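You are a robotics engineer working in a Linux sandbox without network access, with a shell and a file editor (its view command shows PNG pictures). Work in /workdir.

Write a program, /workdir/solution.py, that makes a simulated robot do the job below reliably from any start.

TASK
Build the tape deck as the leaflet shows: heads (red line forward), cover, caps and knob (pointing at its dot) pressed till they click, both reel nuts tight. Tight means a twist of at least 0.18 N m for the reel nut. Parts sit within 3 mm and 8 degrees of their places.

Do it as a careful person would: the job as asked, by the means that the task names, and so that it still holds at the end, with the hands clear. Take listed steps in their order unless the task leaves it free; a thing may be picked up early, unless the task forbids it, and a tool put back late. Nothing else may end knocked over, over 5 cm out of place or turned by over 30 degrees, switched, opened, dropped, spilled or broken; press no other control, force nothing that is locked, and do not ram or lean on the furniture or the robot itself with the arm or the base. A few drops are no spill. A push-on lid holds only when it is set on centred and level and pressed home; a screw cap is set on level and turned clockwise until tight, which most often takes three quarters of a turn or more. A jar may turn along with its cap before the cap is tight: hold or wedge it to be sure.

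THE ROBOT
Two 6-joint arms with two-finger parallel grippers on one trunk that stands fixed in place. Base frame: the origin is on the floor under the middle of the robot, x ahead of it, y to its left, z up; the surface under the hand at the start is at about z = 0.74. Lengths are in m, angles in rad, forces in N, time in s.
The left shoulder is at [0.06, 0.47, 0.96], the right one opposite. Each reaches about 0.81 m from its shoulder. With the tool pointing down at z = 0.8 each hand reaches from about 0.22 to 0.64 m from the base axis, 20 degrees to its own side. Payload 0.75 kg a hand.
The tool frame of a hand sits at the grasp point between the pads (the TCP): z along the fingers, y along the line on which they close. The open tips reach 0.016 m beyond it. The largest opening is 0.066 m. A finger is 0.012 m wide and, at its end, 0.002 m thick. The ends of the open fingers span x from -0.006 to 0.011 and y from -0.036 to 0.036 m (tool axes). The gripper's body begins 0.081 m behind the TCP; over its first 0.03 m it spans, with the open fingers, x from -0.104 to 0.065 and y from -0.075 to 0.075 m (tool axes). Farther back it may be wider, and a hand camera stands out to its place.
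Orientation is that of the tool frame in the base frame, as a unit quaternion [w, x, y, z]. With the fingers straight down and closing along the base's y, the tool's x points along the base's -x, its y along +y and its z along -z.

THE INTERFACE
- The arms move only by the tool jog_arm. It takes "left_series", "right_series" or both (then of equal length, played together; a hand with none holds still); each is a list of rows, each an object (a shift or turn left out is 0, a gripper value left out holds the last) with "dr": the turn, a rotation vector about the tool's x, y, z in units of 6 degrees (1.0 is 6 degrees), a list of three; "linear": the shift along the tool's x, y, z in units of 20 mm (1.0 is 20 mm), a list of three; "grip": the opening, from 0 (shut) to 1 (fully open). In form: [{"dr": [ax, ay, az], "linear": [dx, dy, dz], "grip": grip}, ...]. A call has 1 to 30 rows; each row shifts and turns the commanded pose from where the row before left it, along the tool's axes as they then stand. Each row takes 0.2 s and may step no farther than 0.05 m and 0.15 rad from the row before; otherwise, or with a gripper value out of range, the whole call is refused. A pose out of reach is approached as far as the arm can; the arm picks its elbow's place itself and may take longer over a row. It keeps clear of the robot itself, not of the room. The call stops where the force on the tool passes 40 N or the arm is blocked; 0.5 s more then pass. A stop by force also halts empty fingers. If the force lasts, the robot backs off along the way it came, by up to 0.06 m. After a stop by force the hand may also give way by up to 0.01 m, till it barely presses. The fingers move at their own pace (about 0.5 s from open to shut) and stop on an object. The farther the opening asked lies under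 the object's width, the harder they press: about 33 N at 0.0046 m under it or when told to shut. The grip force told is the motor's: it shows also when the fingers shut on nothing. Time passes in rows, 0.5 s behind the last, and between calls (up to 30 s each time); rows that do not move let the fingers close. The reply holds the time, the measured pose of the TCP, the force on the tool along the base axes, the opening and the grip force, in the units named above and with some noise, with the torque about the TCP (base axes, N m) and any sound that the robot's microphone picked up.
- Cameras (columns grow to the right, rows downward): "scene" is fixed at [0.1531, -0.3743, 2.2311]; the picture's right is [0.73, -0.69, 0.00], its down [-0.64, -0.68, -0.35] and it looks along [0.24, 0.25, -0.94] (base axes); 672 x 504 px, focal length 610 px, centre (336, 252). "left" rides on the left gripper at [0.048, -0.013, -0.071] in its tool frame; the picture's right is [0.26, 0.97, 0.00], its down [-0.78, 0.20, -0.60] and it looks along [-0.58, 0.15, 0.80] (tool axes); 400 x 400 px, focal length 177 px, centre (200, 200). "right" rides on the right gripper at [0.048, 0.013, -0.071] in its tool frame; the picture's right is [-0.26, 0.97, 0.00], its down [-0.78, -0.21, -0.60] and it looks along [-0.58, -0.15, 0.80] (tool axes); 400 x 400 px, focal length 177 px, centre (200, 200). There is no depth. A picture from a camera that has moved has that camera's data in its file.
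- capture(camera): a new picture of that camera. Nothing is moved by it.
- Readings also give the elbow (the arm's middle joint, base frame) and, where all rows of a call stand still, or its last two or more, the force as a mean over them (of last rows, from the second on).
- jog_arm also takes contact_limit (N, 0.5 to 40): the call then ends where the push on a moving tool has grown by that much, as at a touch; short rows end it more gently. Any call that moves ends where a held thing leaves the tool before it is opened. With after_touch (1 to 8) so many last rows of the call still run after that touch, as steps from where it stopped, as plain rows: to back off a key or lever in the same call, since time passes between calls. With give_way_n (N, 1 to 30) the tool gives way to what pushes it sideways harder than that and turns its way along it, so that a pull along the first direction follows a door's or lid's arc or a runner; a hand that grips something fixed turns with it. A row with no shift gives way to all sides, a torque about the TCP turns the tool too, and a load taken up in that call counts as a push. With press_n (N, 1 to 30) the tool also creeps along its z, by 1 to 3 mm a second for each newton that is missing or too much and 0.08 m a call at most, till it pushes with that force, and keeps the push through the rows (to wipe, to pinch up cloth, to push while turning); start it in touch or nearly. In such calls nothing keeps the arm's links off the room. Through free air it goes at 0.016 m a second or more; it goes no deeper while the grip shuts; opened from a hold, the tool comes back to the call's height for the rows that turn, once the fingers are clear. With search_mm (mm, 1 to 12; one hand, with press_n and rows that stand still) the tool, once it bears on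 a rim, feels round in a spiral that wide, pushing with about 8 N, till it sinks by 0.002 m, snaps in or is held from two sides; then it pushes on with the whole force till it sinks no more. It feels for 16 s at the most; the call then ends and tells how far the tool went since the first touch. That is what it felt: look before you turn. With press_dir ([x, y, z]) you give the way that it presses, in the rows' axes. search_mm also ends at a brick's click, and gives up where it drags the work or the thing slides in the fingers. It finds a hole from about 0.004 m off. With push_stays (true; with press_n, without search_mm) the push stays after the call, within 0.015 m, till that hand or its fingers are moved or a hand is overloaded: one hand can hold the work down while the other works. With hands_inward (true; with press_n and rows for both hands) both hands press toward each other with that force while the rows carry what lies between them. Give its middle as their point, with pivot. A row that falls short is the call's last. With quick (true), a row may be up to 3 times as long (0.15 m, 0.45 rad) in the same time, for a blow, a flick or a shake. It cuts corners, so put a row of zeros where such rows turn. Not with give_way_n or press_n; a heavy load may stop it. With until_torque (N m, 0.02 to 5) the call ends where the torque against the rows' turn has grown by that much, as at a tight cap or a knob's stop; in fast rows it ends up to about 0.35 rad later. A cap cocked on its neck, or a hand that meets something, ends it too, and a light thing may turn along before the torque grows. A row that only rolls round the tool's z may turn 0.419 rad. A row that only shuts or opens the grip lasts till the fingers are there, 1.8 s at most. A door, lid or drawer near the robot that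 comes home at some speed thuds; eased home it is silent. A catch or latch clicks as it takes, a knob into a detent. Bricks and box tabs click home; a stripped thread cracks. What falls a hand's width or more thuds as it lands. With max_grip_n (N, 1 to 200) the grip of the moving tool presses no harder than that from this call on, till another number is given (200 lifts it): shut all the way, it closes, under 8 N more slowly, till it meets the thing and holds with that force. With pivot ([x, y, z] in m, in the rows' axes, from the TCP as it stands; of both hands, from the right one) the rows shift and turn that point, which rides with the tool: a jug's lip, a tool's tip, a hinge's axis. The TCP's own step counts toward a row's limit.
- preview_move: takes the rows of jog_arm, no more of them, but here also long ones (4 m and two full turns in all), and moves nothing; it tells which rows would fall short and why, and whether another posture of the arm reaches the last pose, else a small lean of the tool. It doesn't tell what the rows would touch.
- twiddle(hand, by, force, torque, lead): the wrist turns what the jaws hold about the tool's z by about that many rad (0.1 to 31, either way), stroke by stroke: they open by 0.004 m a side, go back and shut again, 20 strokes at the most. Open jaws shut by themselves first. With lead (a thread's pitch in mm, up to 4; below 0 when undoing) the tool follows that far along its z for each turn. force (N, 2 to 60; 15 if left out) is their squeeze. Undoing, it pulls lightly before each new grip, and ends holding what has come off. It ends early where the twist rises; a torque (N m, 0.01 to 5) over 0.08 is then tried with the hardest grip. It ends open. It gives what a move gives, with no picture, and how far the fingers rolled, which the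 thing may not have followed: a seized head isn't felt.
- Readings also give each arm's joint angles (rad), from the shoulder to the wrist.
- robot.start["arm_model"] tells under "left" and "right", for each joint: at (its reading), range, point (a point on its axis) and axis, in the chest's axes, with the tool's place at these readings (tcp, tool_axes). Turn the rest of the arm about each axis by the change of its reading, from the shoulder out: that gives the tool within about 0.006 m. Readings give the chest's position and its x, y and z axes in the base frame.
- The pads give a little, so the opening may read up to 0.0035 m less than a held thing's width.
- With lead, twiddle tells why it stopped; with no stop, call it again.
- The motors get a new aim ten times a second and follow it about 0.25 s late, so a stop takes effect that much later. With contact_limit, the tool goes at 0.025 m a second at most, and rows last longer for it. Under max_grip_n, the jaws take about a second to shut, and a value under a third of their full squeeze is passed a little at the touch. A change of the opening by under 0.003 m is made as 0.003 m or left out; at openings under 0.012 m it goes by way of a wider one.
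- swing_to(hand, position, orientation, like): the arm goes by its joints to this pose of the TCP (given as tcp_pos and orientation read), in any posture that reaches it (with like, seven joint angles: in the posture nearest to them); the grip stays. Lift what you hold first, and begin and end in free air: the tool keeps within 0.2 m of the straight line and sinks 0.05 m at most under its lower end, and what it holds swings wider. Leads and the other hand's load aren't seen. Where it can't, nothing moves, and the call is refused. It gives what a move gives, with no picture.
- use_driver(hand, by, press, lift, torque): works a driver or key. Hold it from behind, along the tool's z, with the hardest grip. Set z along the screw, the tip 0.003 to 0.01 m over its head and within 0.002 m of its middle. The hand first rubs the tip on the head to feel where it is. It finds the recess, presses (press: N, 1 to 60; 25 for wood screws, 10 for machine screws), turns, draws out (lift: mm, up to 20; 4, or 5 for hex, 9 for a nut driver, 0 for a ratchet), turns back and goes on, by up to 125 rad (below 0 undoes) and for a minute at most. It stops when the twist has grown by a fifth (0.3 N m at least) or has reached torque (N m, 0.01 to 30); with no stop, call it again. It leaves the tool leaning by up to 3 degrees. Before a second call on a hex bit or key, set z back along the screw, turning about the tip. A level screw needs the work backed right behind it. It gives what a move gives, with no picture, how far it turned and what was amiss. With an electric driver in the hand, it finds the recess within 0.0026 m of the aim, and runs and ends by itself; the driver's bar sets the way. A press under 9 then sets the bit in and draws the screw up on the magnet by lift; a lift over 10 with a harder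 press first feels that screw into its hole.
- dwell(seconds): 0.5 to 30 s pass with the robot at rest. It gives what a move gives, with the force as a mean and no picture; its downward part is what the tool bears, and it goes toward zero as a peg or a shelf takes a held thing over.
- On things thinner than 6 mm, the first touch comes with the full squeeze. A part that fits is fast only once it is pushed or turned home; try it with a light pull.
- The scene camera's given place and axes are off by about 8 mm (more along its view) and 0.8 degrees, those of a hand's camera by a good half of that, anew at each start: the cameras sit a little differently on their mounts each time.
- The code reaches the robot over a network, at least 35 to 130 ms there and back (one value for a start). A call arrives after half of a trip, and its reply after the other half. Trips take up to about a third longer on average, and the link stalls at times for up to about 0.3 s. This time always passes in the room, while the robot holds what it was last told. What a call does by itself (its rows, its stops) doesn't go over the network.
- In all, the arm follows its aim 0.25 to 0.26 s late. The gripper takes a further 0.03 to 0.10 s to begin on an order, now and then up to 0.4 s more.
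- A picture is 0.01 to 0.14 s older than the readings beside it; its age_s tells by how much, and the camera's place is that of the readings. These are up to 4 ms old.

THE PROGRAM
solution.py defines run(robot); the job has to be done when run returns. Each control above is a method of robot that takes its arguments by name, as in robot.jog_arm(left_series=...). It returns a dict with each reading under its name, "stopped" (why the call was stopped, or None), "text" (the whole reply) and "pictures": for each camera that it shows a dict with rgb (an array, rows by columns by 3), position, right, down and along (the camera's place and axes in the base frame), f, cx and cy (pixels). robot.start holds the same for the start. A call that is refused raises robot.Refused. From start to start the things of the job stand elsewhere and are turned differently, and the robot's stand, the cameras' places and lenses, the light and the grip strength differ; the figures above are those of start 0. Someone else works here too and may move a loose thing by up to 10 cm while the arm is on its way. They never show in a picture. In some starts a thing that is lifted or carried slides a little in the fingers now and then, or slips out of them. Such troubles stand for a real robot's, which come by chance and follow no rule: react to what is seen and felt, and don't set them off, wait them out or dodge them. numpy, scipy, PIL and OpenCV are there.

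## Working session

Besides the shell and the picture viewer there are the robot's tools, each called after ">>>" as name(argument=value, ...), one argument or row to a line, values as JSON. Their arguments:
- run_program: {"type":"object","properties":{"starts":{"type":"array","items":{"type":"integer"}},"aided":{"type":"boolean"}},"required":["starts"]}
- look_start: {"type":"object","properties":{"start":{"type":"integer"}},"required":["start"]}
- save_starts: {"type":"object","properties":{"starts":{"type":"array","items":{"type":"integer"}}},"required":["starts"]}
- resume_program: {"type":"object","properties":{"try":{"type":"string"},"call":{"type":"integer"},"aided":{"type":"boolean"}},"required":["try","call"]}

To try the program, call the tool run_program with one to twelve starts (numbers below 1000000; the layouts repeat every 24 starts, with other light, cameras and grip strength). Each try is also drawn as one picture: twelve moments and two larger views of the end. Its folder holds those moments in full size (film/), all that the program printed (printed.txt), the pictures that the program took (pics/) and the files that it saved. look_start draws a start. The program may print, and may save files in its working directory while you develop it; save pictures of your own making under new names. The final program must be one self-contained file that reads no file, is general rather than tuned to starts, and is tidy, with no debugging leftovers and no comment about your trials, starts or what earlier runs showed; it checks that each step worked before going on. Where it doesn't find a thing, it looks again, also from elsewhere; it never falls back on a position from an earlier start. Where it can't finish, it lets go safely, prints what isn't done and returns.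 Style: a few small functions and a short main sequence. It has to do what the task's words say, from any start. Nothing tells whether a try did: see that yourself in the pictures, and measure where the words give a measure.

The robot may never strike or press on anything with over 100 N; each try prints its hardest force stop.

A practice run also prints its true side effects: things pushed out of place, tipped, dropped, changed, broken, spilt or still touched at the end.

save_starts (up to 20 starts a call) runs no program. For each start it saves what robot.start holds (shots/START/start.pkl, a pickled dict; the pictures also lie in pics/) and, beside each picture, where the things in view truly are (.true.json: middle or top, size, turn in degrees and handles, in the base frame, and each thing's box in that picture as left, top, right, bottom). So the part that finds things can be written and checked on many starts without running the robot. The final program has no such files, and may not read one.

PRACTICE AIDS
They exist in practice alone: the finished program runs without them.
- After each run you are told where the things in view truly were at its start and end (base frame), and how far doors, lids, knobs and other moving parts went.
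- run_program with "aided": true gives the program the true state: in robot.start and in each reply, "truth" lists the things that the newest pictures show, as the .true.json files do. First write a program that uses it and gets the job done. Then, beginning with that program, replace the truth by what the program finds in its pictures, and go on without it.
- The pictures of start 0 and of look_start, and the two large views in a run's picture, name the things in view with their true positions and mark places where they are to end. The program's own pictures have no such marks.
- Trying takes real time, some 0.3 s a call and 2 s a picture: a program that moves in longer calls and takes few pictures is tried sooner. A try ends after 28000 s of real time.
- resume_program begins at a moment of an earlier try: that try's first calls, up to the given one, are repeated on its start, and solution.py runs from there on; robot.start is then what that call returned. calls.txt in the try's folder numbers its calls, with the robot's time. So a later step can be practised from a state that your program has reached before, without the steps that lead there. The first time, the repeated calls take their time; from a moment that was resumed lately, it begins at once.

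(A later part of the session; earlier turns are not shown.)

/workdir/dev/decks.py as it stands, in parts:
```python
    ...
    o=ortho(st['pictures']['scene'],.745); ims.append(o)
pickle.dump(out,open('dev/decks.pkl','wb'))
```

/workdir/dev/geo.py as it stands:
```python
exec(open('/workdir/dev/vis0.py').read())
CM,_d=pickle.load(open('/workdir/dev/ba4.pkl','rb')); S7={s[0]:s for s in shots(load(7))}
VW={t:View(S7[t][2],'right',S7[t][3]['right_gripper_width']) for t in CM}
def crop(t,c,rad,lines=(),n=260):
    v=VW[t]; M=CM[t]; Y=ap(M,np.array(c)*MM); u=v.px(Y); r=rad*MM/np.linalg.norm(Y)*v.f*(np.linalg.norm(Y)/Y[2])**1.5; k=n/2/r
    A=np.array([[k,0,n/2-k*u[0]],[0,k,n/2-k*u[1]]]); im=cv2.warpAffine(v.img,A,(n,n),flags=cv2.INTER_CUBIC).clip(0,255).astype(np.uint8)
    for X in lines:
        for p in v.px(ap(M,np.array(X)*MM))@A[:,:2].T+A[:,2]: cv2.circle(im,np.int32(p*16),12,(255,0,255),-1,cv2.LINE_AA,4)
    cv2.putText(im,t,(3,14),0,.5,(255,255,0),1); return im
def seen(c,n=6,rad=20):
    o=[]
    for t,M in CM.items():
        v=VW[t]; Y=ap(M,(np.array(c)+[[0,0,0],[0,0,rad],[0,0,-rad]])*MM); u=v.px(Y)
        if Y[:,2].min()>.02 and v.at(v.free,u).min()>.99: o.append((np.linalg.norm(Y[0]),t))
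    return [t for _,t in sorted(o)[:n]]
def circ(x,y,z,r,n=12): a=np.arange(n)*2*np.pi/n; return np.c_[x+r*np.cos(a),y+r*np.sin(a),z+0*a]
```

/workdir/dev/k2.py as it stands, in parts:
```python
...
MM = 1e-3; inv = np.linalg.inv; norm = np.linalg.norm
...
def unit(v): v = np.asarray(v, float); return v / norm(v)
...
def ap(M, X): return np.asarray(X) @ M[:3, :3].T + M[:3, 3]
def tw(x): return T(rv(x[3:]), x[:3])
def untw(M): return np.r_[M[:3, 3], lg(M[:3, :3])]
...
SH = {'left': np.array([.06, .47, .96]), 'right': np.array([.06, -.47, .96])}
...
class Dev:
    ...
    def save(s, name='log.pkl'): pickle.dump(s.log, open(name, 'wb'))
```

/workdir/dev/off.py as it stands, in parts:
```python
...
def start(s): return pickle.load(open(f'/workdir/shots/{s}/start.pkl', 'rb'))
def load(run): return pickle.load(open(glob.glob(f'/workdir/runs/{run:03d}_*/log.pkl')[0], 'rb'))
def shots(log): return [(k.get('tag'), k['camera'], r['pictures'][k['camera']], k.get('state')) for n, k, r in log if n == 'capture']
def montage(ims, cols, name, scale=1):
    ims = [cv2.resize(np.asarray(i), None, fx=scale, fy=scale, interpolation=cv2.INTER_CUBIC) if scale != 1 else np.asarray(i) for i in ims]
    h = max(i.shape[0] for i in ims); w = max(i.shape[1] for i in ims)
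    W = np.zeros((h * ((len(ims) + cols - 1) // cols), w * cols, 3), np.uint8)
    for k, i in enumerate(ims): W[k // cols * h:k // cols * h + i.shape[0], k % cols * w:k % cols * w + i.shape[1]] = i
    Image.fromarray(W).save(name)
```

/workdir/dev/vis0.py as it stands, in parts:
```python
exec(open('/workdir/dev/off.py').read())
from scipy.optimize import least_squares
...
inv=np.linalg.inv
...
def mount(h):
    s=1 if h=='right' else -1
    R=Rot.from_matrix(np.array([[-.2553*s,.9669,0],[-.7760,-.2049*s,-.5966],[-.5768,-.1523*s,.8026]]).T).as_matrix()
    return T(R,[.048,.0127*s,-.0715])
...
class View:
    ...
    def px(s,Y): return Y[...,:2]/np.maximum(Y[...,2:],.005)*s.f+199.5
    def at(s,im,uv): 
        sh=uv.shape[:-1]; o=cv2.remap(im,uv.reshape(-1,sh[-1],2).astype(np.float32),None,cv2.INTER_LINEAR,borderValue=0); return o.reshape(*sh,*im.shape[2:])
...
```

View /tmp/m.png

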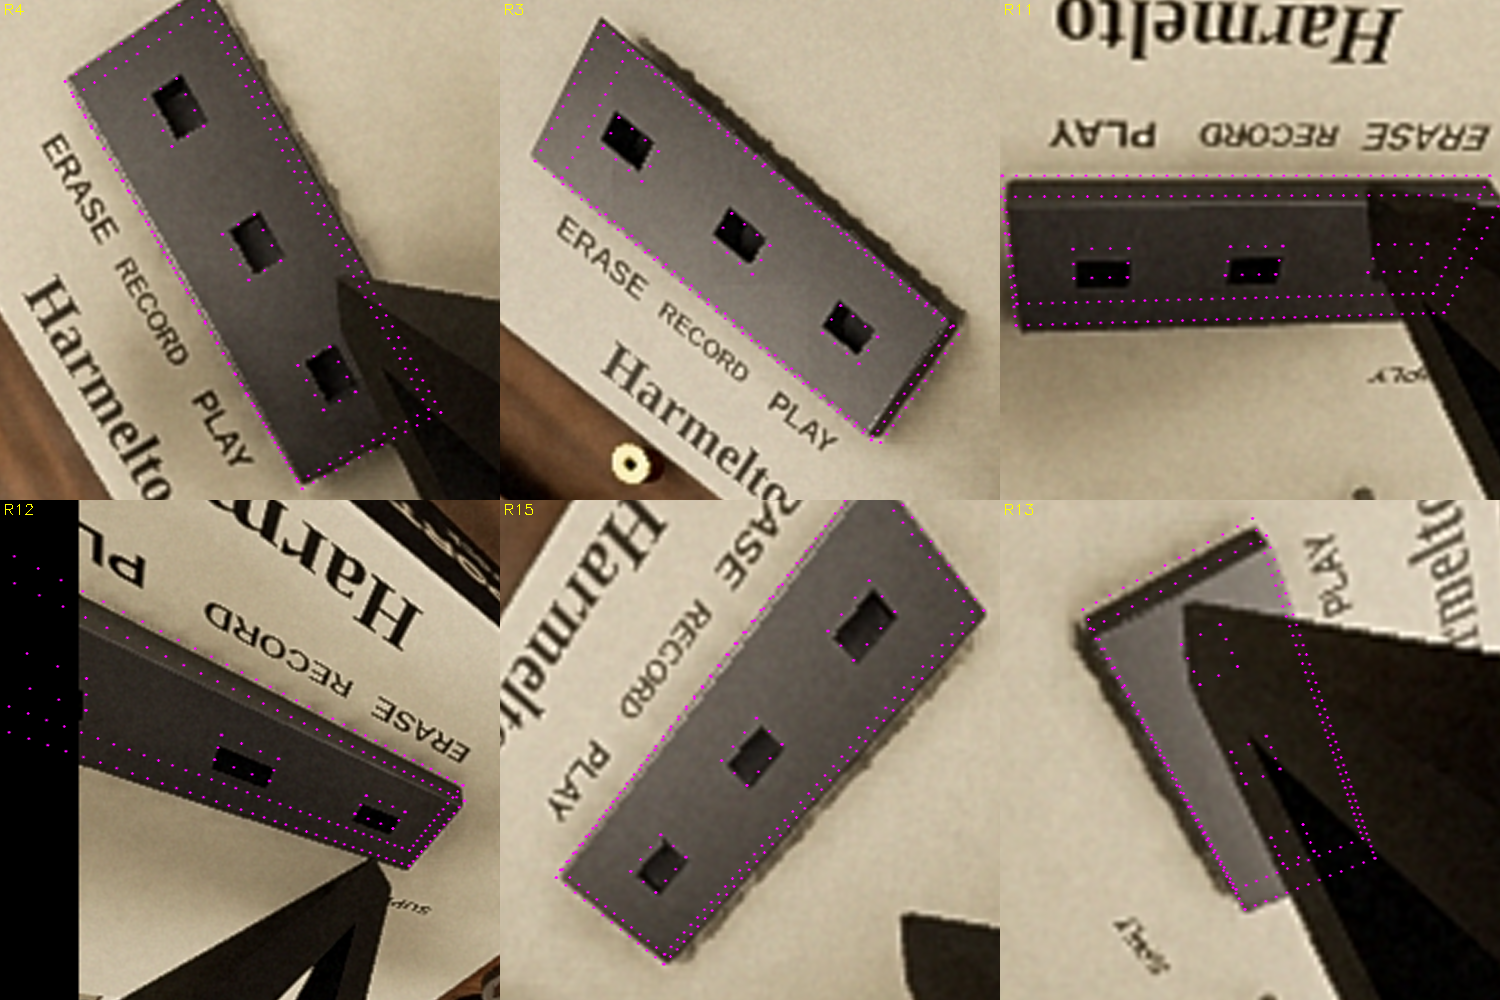

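```bash
cd /workdir; cat > /tmp/a.py <<'E'
exec(open('/workdir/dev/geo.py').read())
# sockets: centroid + extents of the dark blob on a plane z
for z in (9,10,11):
  for y0 in (49,12,-25):
    o=[]
    for t in ('R4','R3','R11','R12','R15','R9','R6','R14','R2','R1'):
        v=VW[t];M=CM[t]; gx,gy=np.meshgrid(np.arange(-8,8.01,.1)-68,np.arange(-10,10.01,.1)+y0,indexing='ij'); uv=v.px(ap(M,np.stack([gx,gy,0*gx+z],-1)*MM))
        if v.at(v.free,uv).min()<.99: continue
        p=v.at(v.gray,uv); a=np.gradient(p[:,60:140].mean(1)); b=np.gradient(p[55:105].mean(0))
        def pk(g,ax,m): w=np.maximum(g*m,0); w=np.maximum(w-.5*w.max(),0); return w@ax/w.sum()
        X=gx[:,0];Y=gy[0]
        o.append([pk(-a,X,X<-70),pk(a,X,X>-66),pk(-b,Y,Y<y0-4),pk(b,Y,Y>y0+4)])
    o=np.array(o); m=np.median(o,0); print(z,y0,len(o),m.round(2),o.std(0).round(2),'c',(m[0]+m[1])/2,(m[2]+m[3])/2)
for z in (0,10):
  for t in ('R4','R3','R11','R12','R15','R14','R2','R1'):
    v=VW[t];M=CM[t]; gx,gy=np.meshgrid(np.arange(-28,28.01,.1)-68,np.arange(-68,68.01,.1)+12,indexing='ij'); uv=v.px(ap(M,np.stack([gx,gy,0*gx+z],-1)*MM)); p=v.at(v.gray,uv)
    a=np.gradient(np.median(p[:,200:-200],1)); b=np.gradient(np.median(p[150:-150],0)); X=gx[:,0];Y=gy[0]
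    print(z,t,(inv(M)[:3,3]*1e3).round(),np.round([pk(-a,X,X<-80),pk(a,X,X>-56),pk(-b,Y,Y<-38),pk(b,Y,Y>62)],1))
ims=[]
for t,(u,v) in [('R3',(133,192)),('R3',(258,168)),('R6',(133,192)),('R7',(258,168)),('w0.05',(200,180)),('w0.03',(200,180)),('w0.016',(200,180)),('w0',(200,180))]:
    r=25 if t[0]=='R' else 62; im=S7[t][2]['rgb'][v-r:v+r,u-r:u+r]; im=(255*(im/255.)**.6).astype(np.uint8); ims.append(cv2.resize(im,(400,400),interpolation=cv2.INTER_CUBIC)); print(t,S7[t][1],S7[t][3][S7[t][1]+'_gripper_width'])
montage(ims,4,'/tmp/m.png')
E
python3 /tmp/a.py
```

```text
9 49 7 [-71.95 -63.53  43.08  55.71] [0.43 0.53 0.58 0.46] c -67.74029563968499 49.39524482247505
9 12 8 [-71.94 -63.32   5.82  18.5 ] [0.69 0.86 0.44 0.3 ] c -67.62875513190423 12.157357741384082
9 -25 6 [-71.88 -63.33 -31.39 -18.56] [0.52 0.57 0.45 0.47] c -67.60359281867059 -24.975480041674203
10 49 7 [-72.06 -63.62  42.73  55.25] [0.25 0.31 0.6  0.14] c -67.83985901887817 48.98832213566021
10 12 8 [-71.98 -63.47   5.67  18.29] [0.27 0.42 0.19 0.12] c -67.72670289514507 11.981644228553588
10 -25 6 [-71.97 -63.48 -31.39 -18.82] [0.21 0.25 0.13 0.22] c -67.72849215992031 -25.108028975191125
11 49 7 [-72.05 -63.6   42.42  54.84] [0.2  0.14 0.71 0.31] c -67.82436605281458 48.629081524227594
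11 12 8 [-72.13 -63.72   5.53  18.06] [0.26 0.15 0.14 0.27] c -67.92271120809669 11.796982407935241
11 -25 6 [-72.11 -63.64 -31.45 -18.87] [0.15 0.1  0.23 0.33] c -67.8777146620755 -25.159736273618034
0 R4 [-90.  -6. 150.] [-86.4 -43.4 -49.1  74.9]
0 R3 [ -64. -101.  167.] [-89.1 -43.1 -45.8  68.7]
0 R11 [-177.  -33.  137.] [-87.4 -53.4 -47.2  72.6]
0 R12 [-160.   14.  110.] [-86.9 -52.8   nan  75.2]
0 R15 [-97.  19. 208.] [-86.8 -42.4 -49.2  72.2]
0 R14 [-97. -39. 251.] [-86.8 -42.5 -46.5  74. ]
0 R2 [  36. -111.  218.] [-93.9 -43.7 -49.   78.4]
0 R1 [-33. -14. 257.] [-89.8 -43.6 -47.6  72.9]
10 R4 [-90.  -6. 150.] [-86.7 -46.6 -46.2  69.5]
10 R3 [ -64. -101.  167.] [-90.9 -44.4 -49.2  69.7]
10 R11 [-177.  -33.  137.] [-93.9 -48.1 -46.1  68.3]
10 R12 [-160.   14.  110.] [-93.5 -47.9   nan  69.7]
10 R15 [-97.  19. 208.] [-87.3 -45.1 -45.9  69.6]
10 R14 [-97. -39. 251.] [-87.2 -44.8 -46.1  69.5]
10 R2 [  36. -111.  218.] [-90.7 -40.3 -47.4  69.7]
10 R1 [-33. -14. 257.] [-87.6 -43.2 -46.3  69.5]
R3 right 0.066
R3 right 0.066
R6 right 0.066
R7 right 0.066
w0.05 left 0.05
w0.03 left 0.03
w0.016 left 0.016
w0 left 0.0/tmp/a.py:10: RuntimeWarning: invalid value encountered in scalar divide
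  def pk(g,ax,m): w=np.maximum(g*m,0); w=np.maximum(w-.5*w.max(),0); return w@ax/w.sum()
```

View /tmp/m.png

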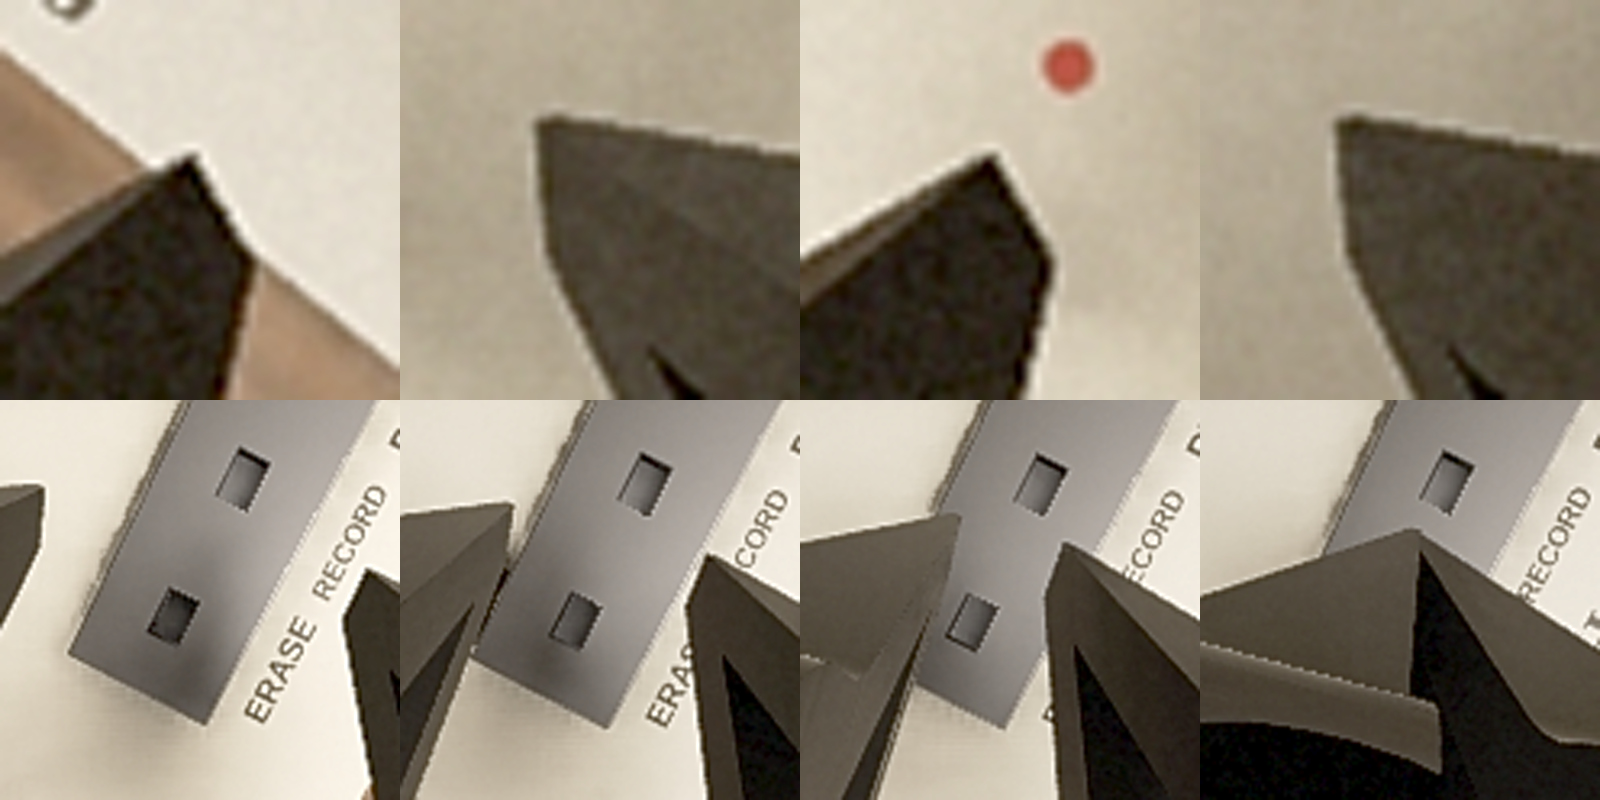

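```bash
cd /workdir
cat > /tmp/a.py <<'E'
exec(open('/workdir/dev/geo.py').read())
mt=mount('right')@tw(_d['mount']); print(untw(mt),untw(mount('right')))
G_=np.median([VW[t].gray for t in VW],0); mx=np.max([VW[t].gray for t in VW],0)
Image.fromarray(np.hstack([G_,mx]).clip(0,255).astype(np.uint8)).save('/tmp/m.png')
up=cv2.resize(mx,None,fx=8,fy=8,interpolation=cv2.INTER_CUBIC); m=(up<135).astype(np.uint8)
for c in cv2.findContours(m,cv2.RETR_EXTERNAL,cv2.CHAIN_APPROX_NONE)[0]:
    if len(c)<500: continue
    P=(cv2.approxPolyDP(c,5,True)[:,0]+.5)/8-.5
    for u in P:
        d=mt[:3,:3]@np.r_[(u-199.5)/176.6,1]; o=[]
        for y in (33,35,45,55):
            y*=np.sign(u[0]-195)*MM; X=mt[:3,3]+d*(y-mt[1,3])/d[1]; o.append(np.round(X*1e3,1))
        print(u.round(1),*o)
E
python3 /tmp/a.py
```

```text
[ 0.05    0.0178 -0.07   -0.4431 -0.5782  1.7521] [ 0.048   0.0127 -0.0715 -0.4483 -0.582   1.7586]
[131.9 185.7] [  8.  -33.   15.5] [  6.4 -35.   18.8] [ -1.9 -45.   35.7] [-10.1 -55.   52.5]
[122.9 189.8] [ 11.6 -33.    5.9] [ 10.1 -35.    8.9] [  2.5 -45.   23.9] [ -5.  -55.   38.8]
[ -0.4 259.8] [ 28.4 -33.  -46.9] [ 27.6 -35.  -46. ] [ 23.3 -45.  -41.4] [ 19.1 -55.  -36.9]
[ -0.4 308.3] [ 21.3 -33.  -53.8] [ 20.2 -35.  -53.2] [ 14.5 -45.  -50. ] [  8.9 -55.  -46.8]
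[ 48.8 289.8] [ 14.1 -33.  -46.5] [ 12.7 -35.  -45.6] [  5.7 -45.  -41. ] [ -1.4 -55.  -36.3]
[103.9 234.4] [  7.7 -33.  -21.2] [  6.1 -35.  -19.3] [ -2.2 -45.   -9.6] [-10.5 -55.   -0. ]
[104.6 234.9] [  7.4 -33.  -21.1] [  5.7 -35.  -19.2] [ -2.7 -45.   -9.5] [-11.1 -55.    0.1]
[ 67.7 299.2] [  7.3 -33.  -45.9] [  5.6 -35.  -44.9] [ -2.8 -45.  -40.2] [-11.2 -55.  -35.4]
[ 63.7 310.1] [  6.6 -33.  -48.5] [  4.9 -35.  -47.7] [ -3.7 -45.  -43.4] [-12.2 -55.  -39.2]
[ 62.1 311.9] [  6.7 -33.  -49.1] [  5.  -35.  -48.2] [ -3.5 -45.  -44.1] [-12. -55. -40.]
[ 58.7 324.2] [  5.7 -33.  -51.7] [  3.9 -35.  -50.9] [ -4.8 -45.  -47.3] [-13.5 -55.  -43.7]
[ 51.7 343.3] [  4.7 -33.  -55.6] [  2.9 -35.  -55. ] [ -6.  -45.  -52.1] [-14.9 -55.  -49.3]
[ 44.4 354.8] [  4.9 -33.  -57.9] [  3.2 -35.  -57.4] [ -5.7 -45.  -55. ] [-14.5 -55.  -52.6]
[ -0.4 338.8] [ 17.1 -33.  -57.9] [ 15.8 -35.  -57.5] [  9.4 -45.  -55.1] [  2.9 -55.  -52.7]
[ -0.4 399.4] [  9.4 -33.  -65.5] [  7.8 -35.  -65.4] [ -0.2 -45.  -64.5] [ -8.2 -55.  -63.6]
[ 71.2 399.4] [-10.2 -33.  -63.8] [-12.5 -35.  -63.6] [-24.4 -45.  -62.4] [-36.2 -55.  -61.2]
[ 77.3 383.8] [-10.2 -33.  -60.9] [-12.5 -35.  -60.6] [-24.4 -45.  -58.8] [-36.2 -55.  -57. ]
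[ 84.1 382.2] [-12.6 -33.  -60.3] [-15.1 -35.  -59.9] [-27.4 -45.  -58. ] [-39.8 -55.  -56.1]
[ 88.2 380.1] [-14.1 -33.  -59.6] [-16.6 -35.  -59.2] [-29.2 -45.  -57.2] [-41.8 -55.  -55.2]
[ 93.1 375.8] [-15.6 -33.  -58.5] [-18.2 -35.  -58.1] [-31.1 -45.  -55.8] [-44.  -55.  -53.5]
[ 97.9 369.1] [-16.8 -33.  -56.8] [-19.4 -35.  -56.3] [-32.6 -45.  -53.7] [-45.7 -55.  -51. ]
[103.2 357.7] [-17.5 -33.  -53.9] [-20.2 -35.  -53.2] [-33.4 -45.  -50. ] [-46.7 -55.  -46.9]
[126.1 258.9] [-10.1 -33.  -20.5] [-12.4 -35.  -18.5] [-24.3 -45.   -8.8] [-36.1 -55.    1. ]
[127.2 250.2] [ -8.6 -33.  -16.7] [-10.9 -35.  -14.6] [-22.4 -45.   -4.1] [-33.9 -55.    6.4]
[129.1 245.7] [ -8.6 -33.  -14. ] [-10.9 -35.  -11.8] [-22.4 -45.   -0.8] [-33.9 -55.   10.2]
[139.2 201.7] [ -2.4 -33.   13.7] [ -4.4 -35.   17. ] [-14.7 -45.   33.5] [-25.  -55.   49.9]
[138.6 197.3] [ -0.4 -33.   15.5] [ -2.4 -35.   18.9] [-12.3 -45.   35.7] [-22.2 -55.   52.5]
[250.1 157.4] [10.  33.  12.6] [ 4.7 35.  23.4] [-21.6  45.   77.9] [-48.   55.  132.4]
[249.4 159.1] [ 8.2 33.  14.6] [ 2.7 35.  25.8] [-24.9  45.   81.6] [-52.4  55.  137.5]
[250.7 173.9] [-0.8 33.  15.1] [-7.5 35.  26.3] [-41.1  45.   82.5] [-74.6  55.  138.6]
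[332.1 346.4] [ -2.   33.  -58.4] [ -8.8  35.  -56.9] [-43.1  45.  -49.2] [-77.3  55.  -41.6]
[339.7 357.9] [ -0.7  33.  -60.5] [ -7.3  35.  -59.3] [-40.8  45.  -53. ] [-74.2  55.  -46.7]
[346.1 365.2] [  0.9  33.  -61.8] [ -5.6  35.  -60.8] [-37.9  45.  -55.4] [-70.3  55.  -50. ]
[351.3 369.1] [  2.6  33.  -62.6] [ -3.7  35.  -61.7] [-34.9  45.  -56.8] [-66.2  55.  -51.9]
[356.7 370.3] [  4.8  33.  -63.2] [ -1.2  35.  -62.3] [-31.   45.  -57.7] [-60.8  55.  -53.2]
[371.8 399.4] [  4.8  33.  -66.4] [ -1.2  35.  -65.9] [-31.   45.  -63.5] [-60.8  55.  -61. ]
[399.4 399.4] [ 13.4  33.  -67.1] [  8.6  35.  -66.7] [-15.5  45.  -64.8] [-39.6  55.  -62.9]
[399.4 287.7] [ 27.7  33.  -60.8] [ 24.8  35.  -59.6] [ 10.1  45.  -53.6] [ -4.6  55.  -47.5]
[390.9 297.6] [ 25.5  33.  -60.8] [ 22.2  35.  -59.6] [  6.   45.  -53.5] [-10.1  55.  -47.4]
[389.1 298.4] [ 25.1  33.  -60.7] [ 21.8  35.  -59.5] [  5.4  45.  -53.4] [-11.1  55.  -47.2]
[368.8 270.2] [ 25.6  33.  -57.6] [ 22.4  35.  -56. ] [  6.3  45.  -47.8] [ -9.8  55.  -39.6]
[353.4 254.1] [ 25.3  33.  -55. ] [ 22.   35.  -53.1] [  5.7  45.  -43.2] [-10.6  55.  -33.3]
[354.1 252.8] [ 25.6  33.  -55. ] [ 22.3  35.  -53.1] [  6.2  45.  -43.2] [ -9.9  55.  -33.3]
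[361.9 255.6] [ 26.5  33.  -56.1] [ 23.4  35.  -54.3] [  7.9  45.  -45.1] [ -7.6  55.  -36. ]
[373.8 257.2] [ 28.   33.  -57.4] [ 25.1  35.  -55.8] [ 10.6  45.  -47.5] [ -3.9  55.  -39.1]
[385.2 260.3] [ 29.1  33.  -58.5] [ 26.3  35.  -57. ] [ 12.5  45.  -49.5] [ -1.3  55.  -41.9]
[393.3 265.4] [ 29.4  33.  -59.4] [ 26.7  35.  -58. ] [ 13.1  45.  -51. ] [ -0.5  55.  -44. ]
[399.4 272.3] [ 29.3  33.  -60.1] [ 26.6  35.  -58.8] [ 13.   45.  -52.3] [ -0.6  55.  -45.7]
[399.4 181.7] [ 37.8  33.  -56.4] [ 36.2  35.  -54.6] [ 28.2  45.  -45.6] [ 20.1  55.  -36.6]
[393.9 181.6] [ 37.5  33.  -55.9] [ 35.9  35.  -54.1] [ 27.7  45.  -44.8] [ 19.5  55.  -35.5]
[372.3 176.7] [ 36.8  33.  -53.7] [ 35.   35.  -51.6] [ 26.3  45.  -40.8] [ 17.6  55.  -30. ]
[354.2 173.6] [ 35.9  33.  -51.3] [ 34.   35.  -48.9] [ 24.7  45.  -36.6] [ 15.4  55.  -24.2]
[349.7 173.8] [ 35.5  33.  -50.7] [ 33.6  35.  -48.1] [ 24.   45.  -35.4] [ 14.4  55.  -22.7]
[252.7 156.9] [13.1 33.   6.2] [ 8.2 35.  16.2] [-16.2  45.   66.4] [-40.5  55.  116.7]
```

View /tmp/m.png

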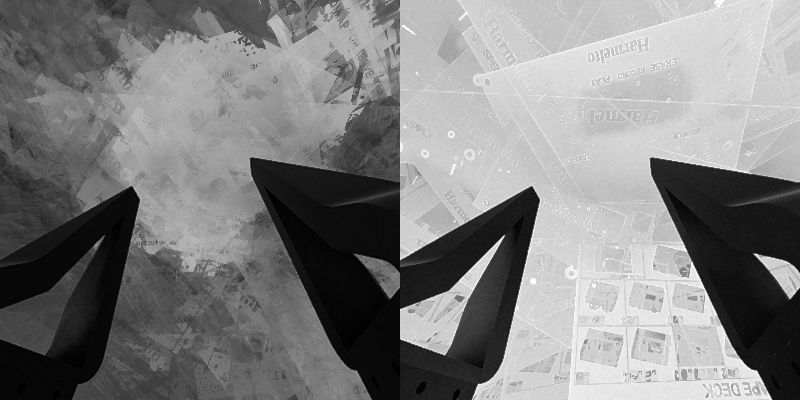

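```bash
cd /workdir; cat > /tmp/a.py <<'E'
exec(open('/workdir/dev/geo.py').read())
mt=mount('right')@tw(_d['mount']); mx=np.max([VW[t].gray for t in VW],0); v=VW['R3']
def line(a,b):
    a=np.array(a,float);b=np.array(b,float); t=unit(b-a); n=np.array([t[1],-t[0]]); s=np.arange(-3,3.01,.1); P=a+np.linspace(0,1,20)[:,None]*(b-a)
    g=np.abs(np.gradient(v.at(mx,P[:,None]+s[None,:,None]*n),axis=1)); w=np.maximum(g-.4*g.max(1,keepdims=True),0); o=w@s/w.sum(1); k=np.polyfit(np.linspace(0,1,20),o,1)
    Q=[a+n*k[1],b+n*(k[0]+k[1])]; N=unit(np.cross(*[mt[:3,:3]@np.r_[(u-199.5)/176.6,1] for u in Q])); return np.r_[N,-N@mt[:3,3]*1e3]
Ls={'up':(line((126,188.5),(60,225)),line((256,157.5),(320,168))),'low':(line((138.5,205),(130,242)),line((253,178),(275,225))),'tip':(line((133.5,188.5),(137.5,196)),line((249.6,161),(250.4,171)))}
for k,(A,B) in Ls.items():
    B=B*[1,-1,1,1]
    if k=='tip':
        for x in(0,3.4,7): print(k,x,np.linalg.solve([A[[1,2]],B[[1,2]]],[-A[3]-A[0]*x,-B[3]-B[0]*x]))
    else:
        for z in(15.5,5,-10,-25,-50): print(k,z,np.linalg.solve([A[:2],B[:2]],[-A[3]-A[2]*z,-B[3]-B[2]*z]))
E
python3 /tmp/a.py
```

```text
up 15.5 [  6.7699 -38.7191]
up 5 [  8.952  -43.1483]
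up -10 [ 12.0694 -49.4759]
up -25 [ 15.1868 -55.8034]
up -50 [ 20.3824 -66.3492]
low 15.5 [ -2.4463 -33.3807]
low 5 [ -6.244  -34.4466]
low -10 [-11.6694 -35.9692]
low -25 [-17.0948 -37.4919]
low -50 [-26.1371 -40.0297]
tip 0 [-33.2411  15.8047]
tip 3.4 [-33.0888  15.4778]
tip 7 [-32.9275  15.1317]
```

```bash
cd /workdir
cat > /tmp/a.py <<'E'
exec(open('/workdir/dev/off.py').read())
ims=[]
for s in range(24):
    im=cv2.resize(start(s)['pictures']['scene']['rgb'],(336,252),interpolation=cv2.INTER_AREA); cv2.putText(im,str(s),(3,16),0,.6,(255,255,0),2); ims.append(im)
montage(ims,6,'/tmp/m.png')
print(pickle.load(open('dev/decks.pkl','rb')))
E
python3 /tmp/a.py
```

```text
{0: (np.float64(0.5319999999999996), np.float64(-0.044000000000000705), np.float64(-1.0)), 1: (np.float64(0.5299999999999996), np.float64(-0.18800000000000083), np.float64(0.0)), 2: (np.float64(0.5759999999999996), np.float64(-6.661338147750939e-16), np.float64(0.0)), 3: (np.float64(0.4239999999999995), np.float64(-0.11400000000000077), np.float64(-1.0)), 4: (np.float64(0.4079999999999995), np.float64(-0.1500000000000008), np.float64(0.0)), 5: (np.float64(0.4279999999999995), np.float64(-0.11200000000000077), np.float64(1.0)), 6: (np.float64(0.7819999999999998), np.float64(-0.13000000000000078), np.float64(-4.0)), 7: (np.float64(0.46999999999999953), np.float64(-0.030000000000000693), np.float64(0.0)), 8: (np.float64(0.4659999999999995), np.float64(-0.1500000000000008), np.float64(0.0)), 9: (np.float64(0.4619999999999995), np.float64(-0.1360000000000008), np.float64(0.0)), 10: (np.float64(0.49399999999999955), np.float64(-0.18000000000000083), np.float64(0.0)), 11: (np.float64(0.5299999999999996), np.float64(-0.19600000000000084), np.float64(-1.0)), 12: (np.float64(0.5099999999999996), np.float64(-0.0360000000000007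), np.float64(0.0)), 13: (np.float64(0.4159999999999995), np.float64(-0.18400000000000083), np.float64(1.0)), 14: (np.float64(0.4279999999999995), np.float64(-0.020000000000000684), np.float64(1.0)), 15: (np.float64(0.5059999999999996), np.float64(-0.10200000000000076), np.float64(1.0)), 16: (np.float64(0.48199999999999954), np.float64(-0.1600000000000008), np.float64(0.0)), 17: (np.float64(0.48399999999999954), np.float64(-0.0380000000000007), np.float64(0.0)), 18: (np.float64(0.4199999999999995), np.float64(-0.11600000000000077), np.float64(-1.0)), 19: (np.float64(0.4419999999999995), np.float64(-0.24000000000000088), np.float64(1.0)), 20: (np.float64(0.5039999999999996), np.float64(-0.19000000000000083), np.float64(0.0)), 21: (np.float64(0.5159999999999996), np.float64(-0.10000000000000075), np.float64(0.0)), 22: (np.float64(0.5779999999999996), np.float64(-0.01600000000000068), np.float64(0.0)), 23: (np.float64(0.5239999999999996), np.float64(-0.05800000000000072), np.float64(1.0))}
```

View /tmp/m.png

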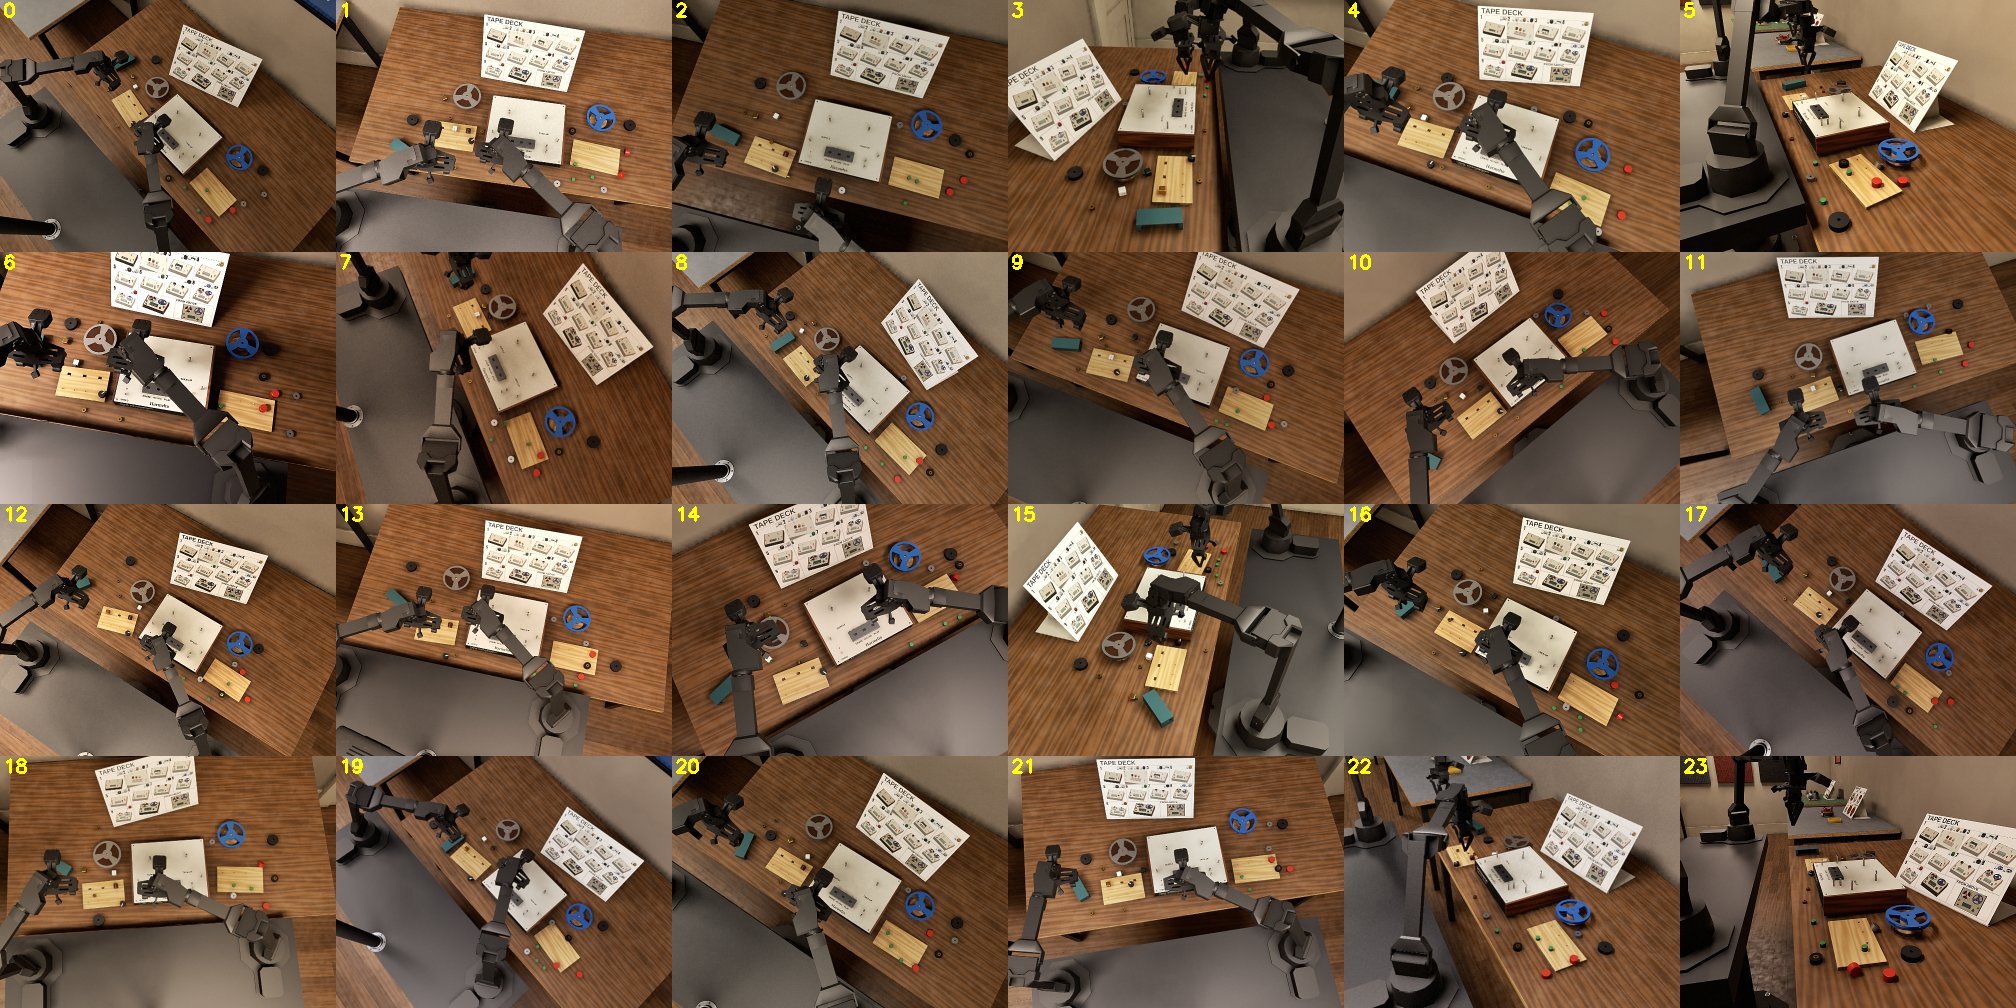

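```bash
cd /workdir; cat > /tmp/a.py <<'E'
exec(open('/workdir/dev/off.py').read())
D=pickle.load(open('dev/decks.pkl','rb'))
im=np.full((700,1400,3),255,np.uint8); px=lambda x,y:(int(700-y*1000),int(400-x*1000))
cv2.rectangle(im,px(.135,.17),px(-.135,-.17),(0,0,0),1)
for g in np.arange(-.6,.61,.1): cv2.line(im,px(-.3,g),px(.4,g),(225,225,225)); cv2.putText(im,'%.1f'%g,px(-.29,g),0,.4,(0,0,0)); cv2.line(im,px(g,-.7),px(g,.7),(225,225,225)); cv2.putText(im,'%.1f'%g,px(g,.69),0,.4,(0,0,0))
col={'reel table':(0,0,0),'full reel':(150,100,50),'empty reel':(0,0,255),'roller spacer':(220,170,0),'guide roller':(140,140,140),'pinch roller':(120,0,160),'reel nut':(255,0,0),'roller cap':(0,180,0),'erase head':(0,200,220),'record head':(255,100,255)}
rows=[]
for s in range(24):
    if s==6: continue
    for t in json.load(open(glob.glob(f'shots/{s}/pics/*scene*.true.json')[0]))['things']:
        c=np.array(t['centre']); x,y=c[0]-D[s][0],c[1]-D[s][1]
        cv2.circle(im,px(x,y),5,col[t['name']],-1 if t['tilt']<10 else 2)
        r=min(np.hypot(*(c-SH[h])[:2]) for h in SH); rows.append((round(r,3),s,t['name'],t['tilt'],round(x,3),round(y,3),t['foot_top_z']))
for i,(k,c) in enumerate(col.items()): cv2.putText(im,k,(10+i*135,15),0,.5,c,1)
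Image.fromarray(im).save('/tmp/m.png')
rows.sort(); print(*rows[:3],*rows[-14:],sep='\n'); print(*[r for r in rows if r[3]>5 and 'head' not in r[2]],sep='\n')
E
python3 /tmp/a.py | sed 's/np.float64//g'
```

```text
((0.176), 3, 'reel nut', 0, (-0.191), (-0.324), [0.74, 0.758])
((0.182), 4, 'guide roller', 0, (-0.184), (-0.4), [0.74, 0.754])
((0.184), 5, 'guide roller', 0, (-0.191), (-0.308), [0.74, 0.754])
((0.678), 16, 'erase head', 90, (0.137), (0.246), [0.74, 0.76])
((0.679), 12, 'reel table', 0, (0.225), (0.432), [0.74, 0.756])
((0.68), 22, 'full reel', 0, (0.117), (0.243), [0.776, 0.788])
((0.686), 2, 'reel table', 0, (0.169), (0.431), [0.74, 0.756])
((0.687), 11, 'full reel', 0, (0.096), (0.276), [0.776, 0.788])
((0.688), 0, 'reel table', 0, (0.209), (0.418), [0.74, 0.756])
((0.688), 9, 'full reel', 0, (0.193), (0.261), [0.776, 0.788])
((0.692), 2, 'guide roller', 0, (0.125), (-0.208), [0.74, 0.754])
((0.696), 17, 'guide roller', 0, (0.157), (-0.048), [0.74, 0.754])
((0.7), 16, 'roller spacer', 0, (0.229), (0.372), [0.74, 0.75])
((0.706), 1, 'full reel', 0, (0.121), (0.272), [0.776, 0.788])
((0.712), 19, 'full reel', 0, (0.196), (0.294), [0.776, 0.788])
((0.718), 2, 'full reel', 0, (0.177), (0.284), [0.776, 0.788])
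((0.727), 20, 'full reel', 0, (0.178), (0.284), [0.776, 0.788])
((0.259), 18, 'guide roller', 30, (-0.116), (-0.266), [0.737, 0.767])
((0.278), 16, 'guide roller', 34, (-0.152), (-0.242), [0.737, 0.768])
((0.321), 14, 'reel nut', 90, (-0.049), (-0.411), [0.734, 0.773])
((0.328), 12, 'pinch roller', 25, (-0.135), (-0.343), [0.737, 0.769])
((0.36), 16, 'reel nut', 86, (-0.086), (-0.439), [0.735, 0.772])
((0.367), 14, 'roller spacer', 90, (-0.051), (0.306), [0.737, 0.758])
((0.368), 23, 'reel nut', 86, (-0.102), (-0.478), [0.735, 0.772])
((0.373), 1, 'reel nut', 35, (-0.135), (-0.445), [0.737, 0.773])
((0.382), 18, 'reel nut', 46, (0.018), (-0.41), [0.736, 0.775])
((0.387), 5, 'guide roller', 32, (0.018), (-0.337), [0.74, 0.766])
((0.422), 2, 'roller spacer', 90, (-0.195), (0.196), [0.737, 0.758])
((0.431), 19, 'pinch roller', 33, (0.038), (-0.325), [0.737, 0.771])
((0.462), 9, 'roller spacer', 180, (-0.015), (0.353), [0.74, 0.75])
((0.472), 23, 'guide roller', 37, (-0.002), (-0.314), [0.738, 0.768])
((0.479), 1, 'reel nut', 86, (-0.029), (-0.469), [0.735, 0.772])
((0.498), 11, 'pinch roller', 42, (0.009), (-0.411), [0.736, 0.775])
((0.585), 1, 'roller spacer', 180, (0.018), (0.336), [0.74, 0.75])
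((0.641), 1, 'roller spacer', 180, (-0.025), (0.18), [0.74, 0.75])
```

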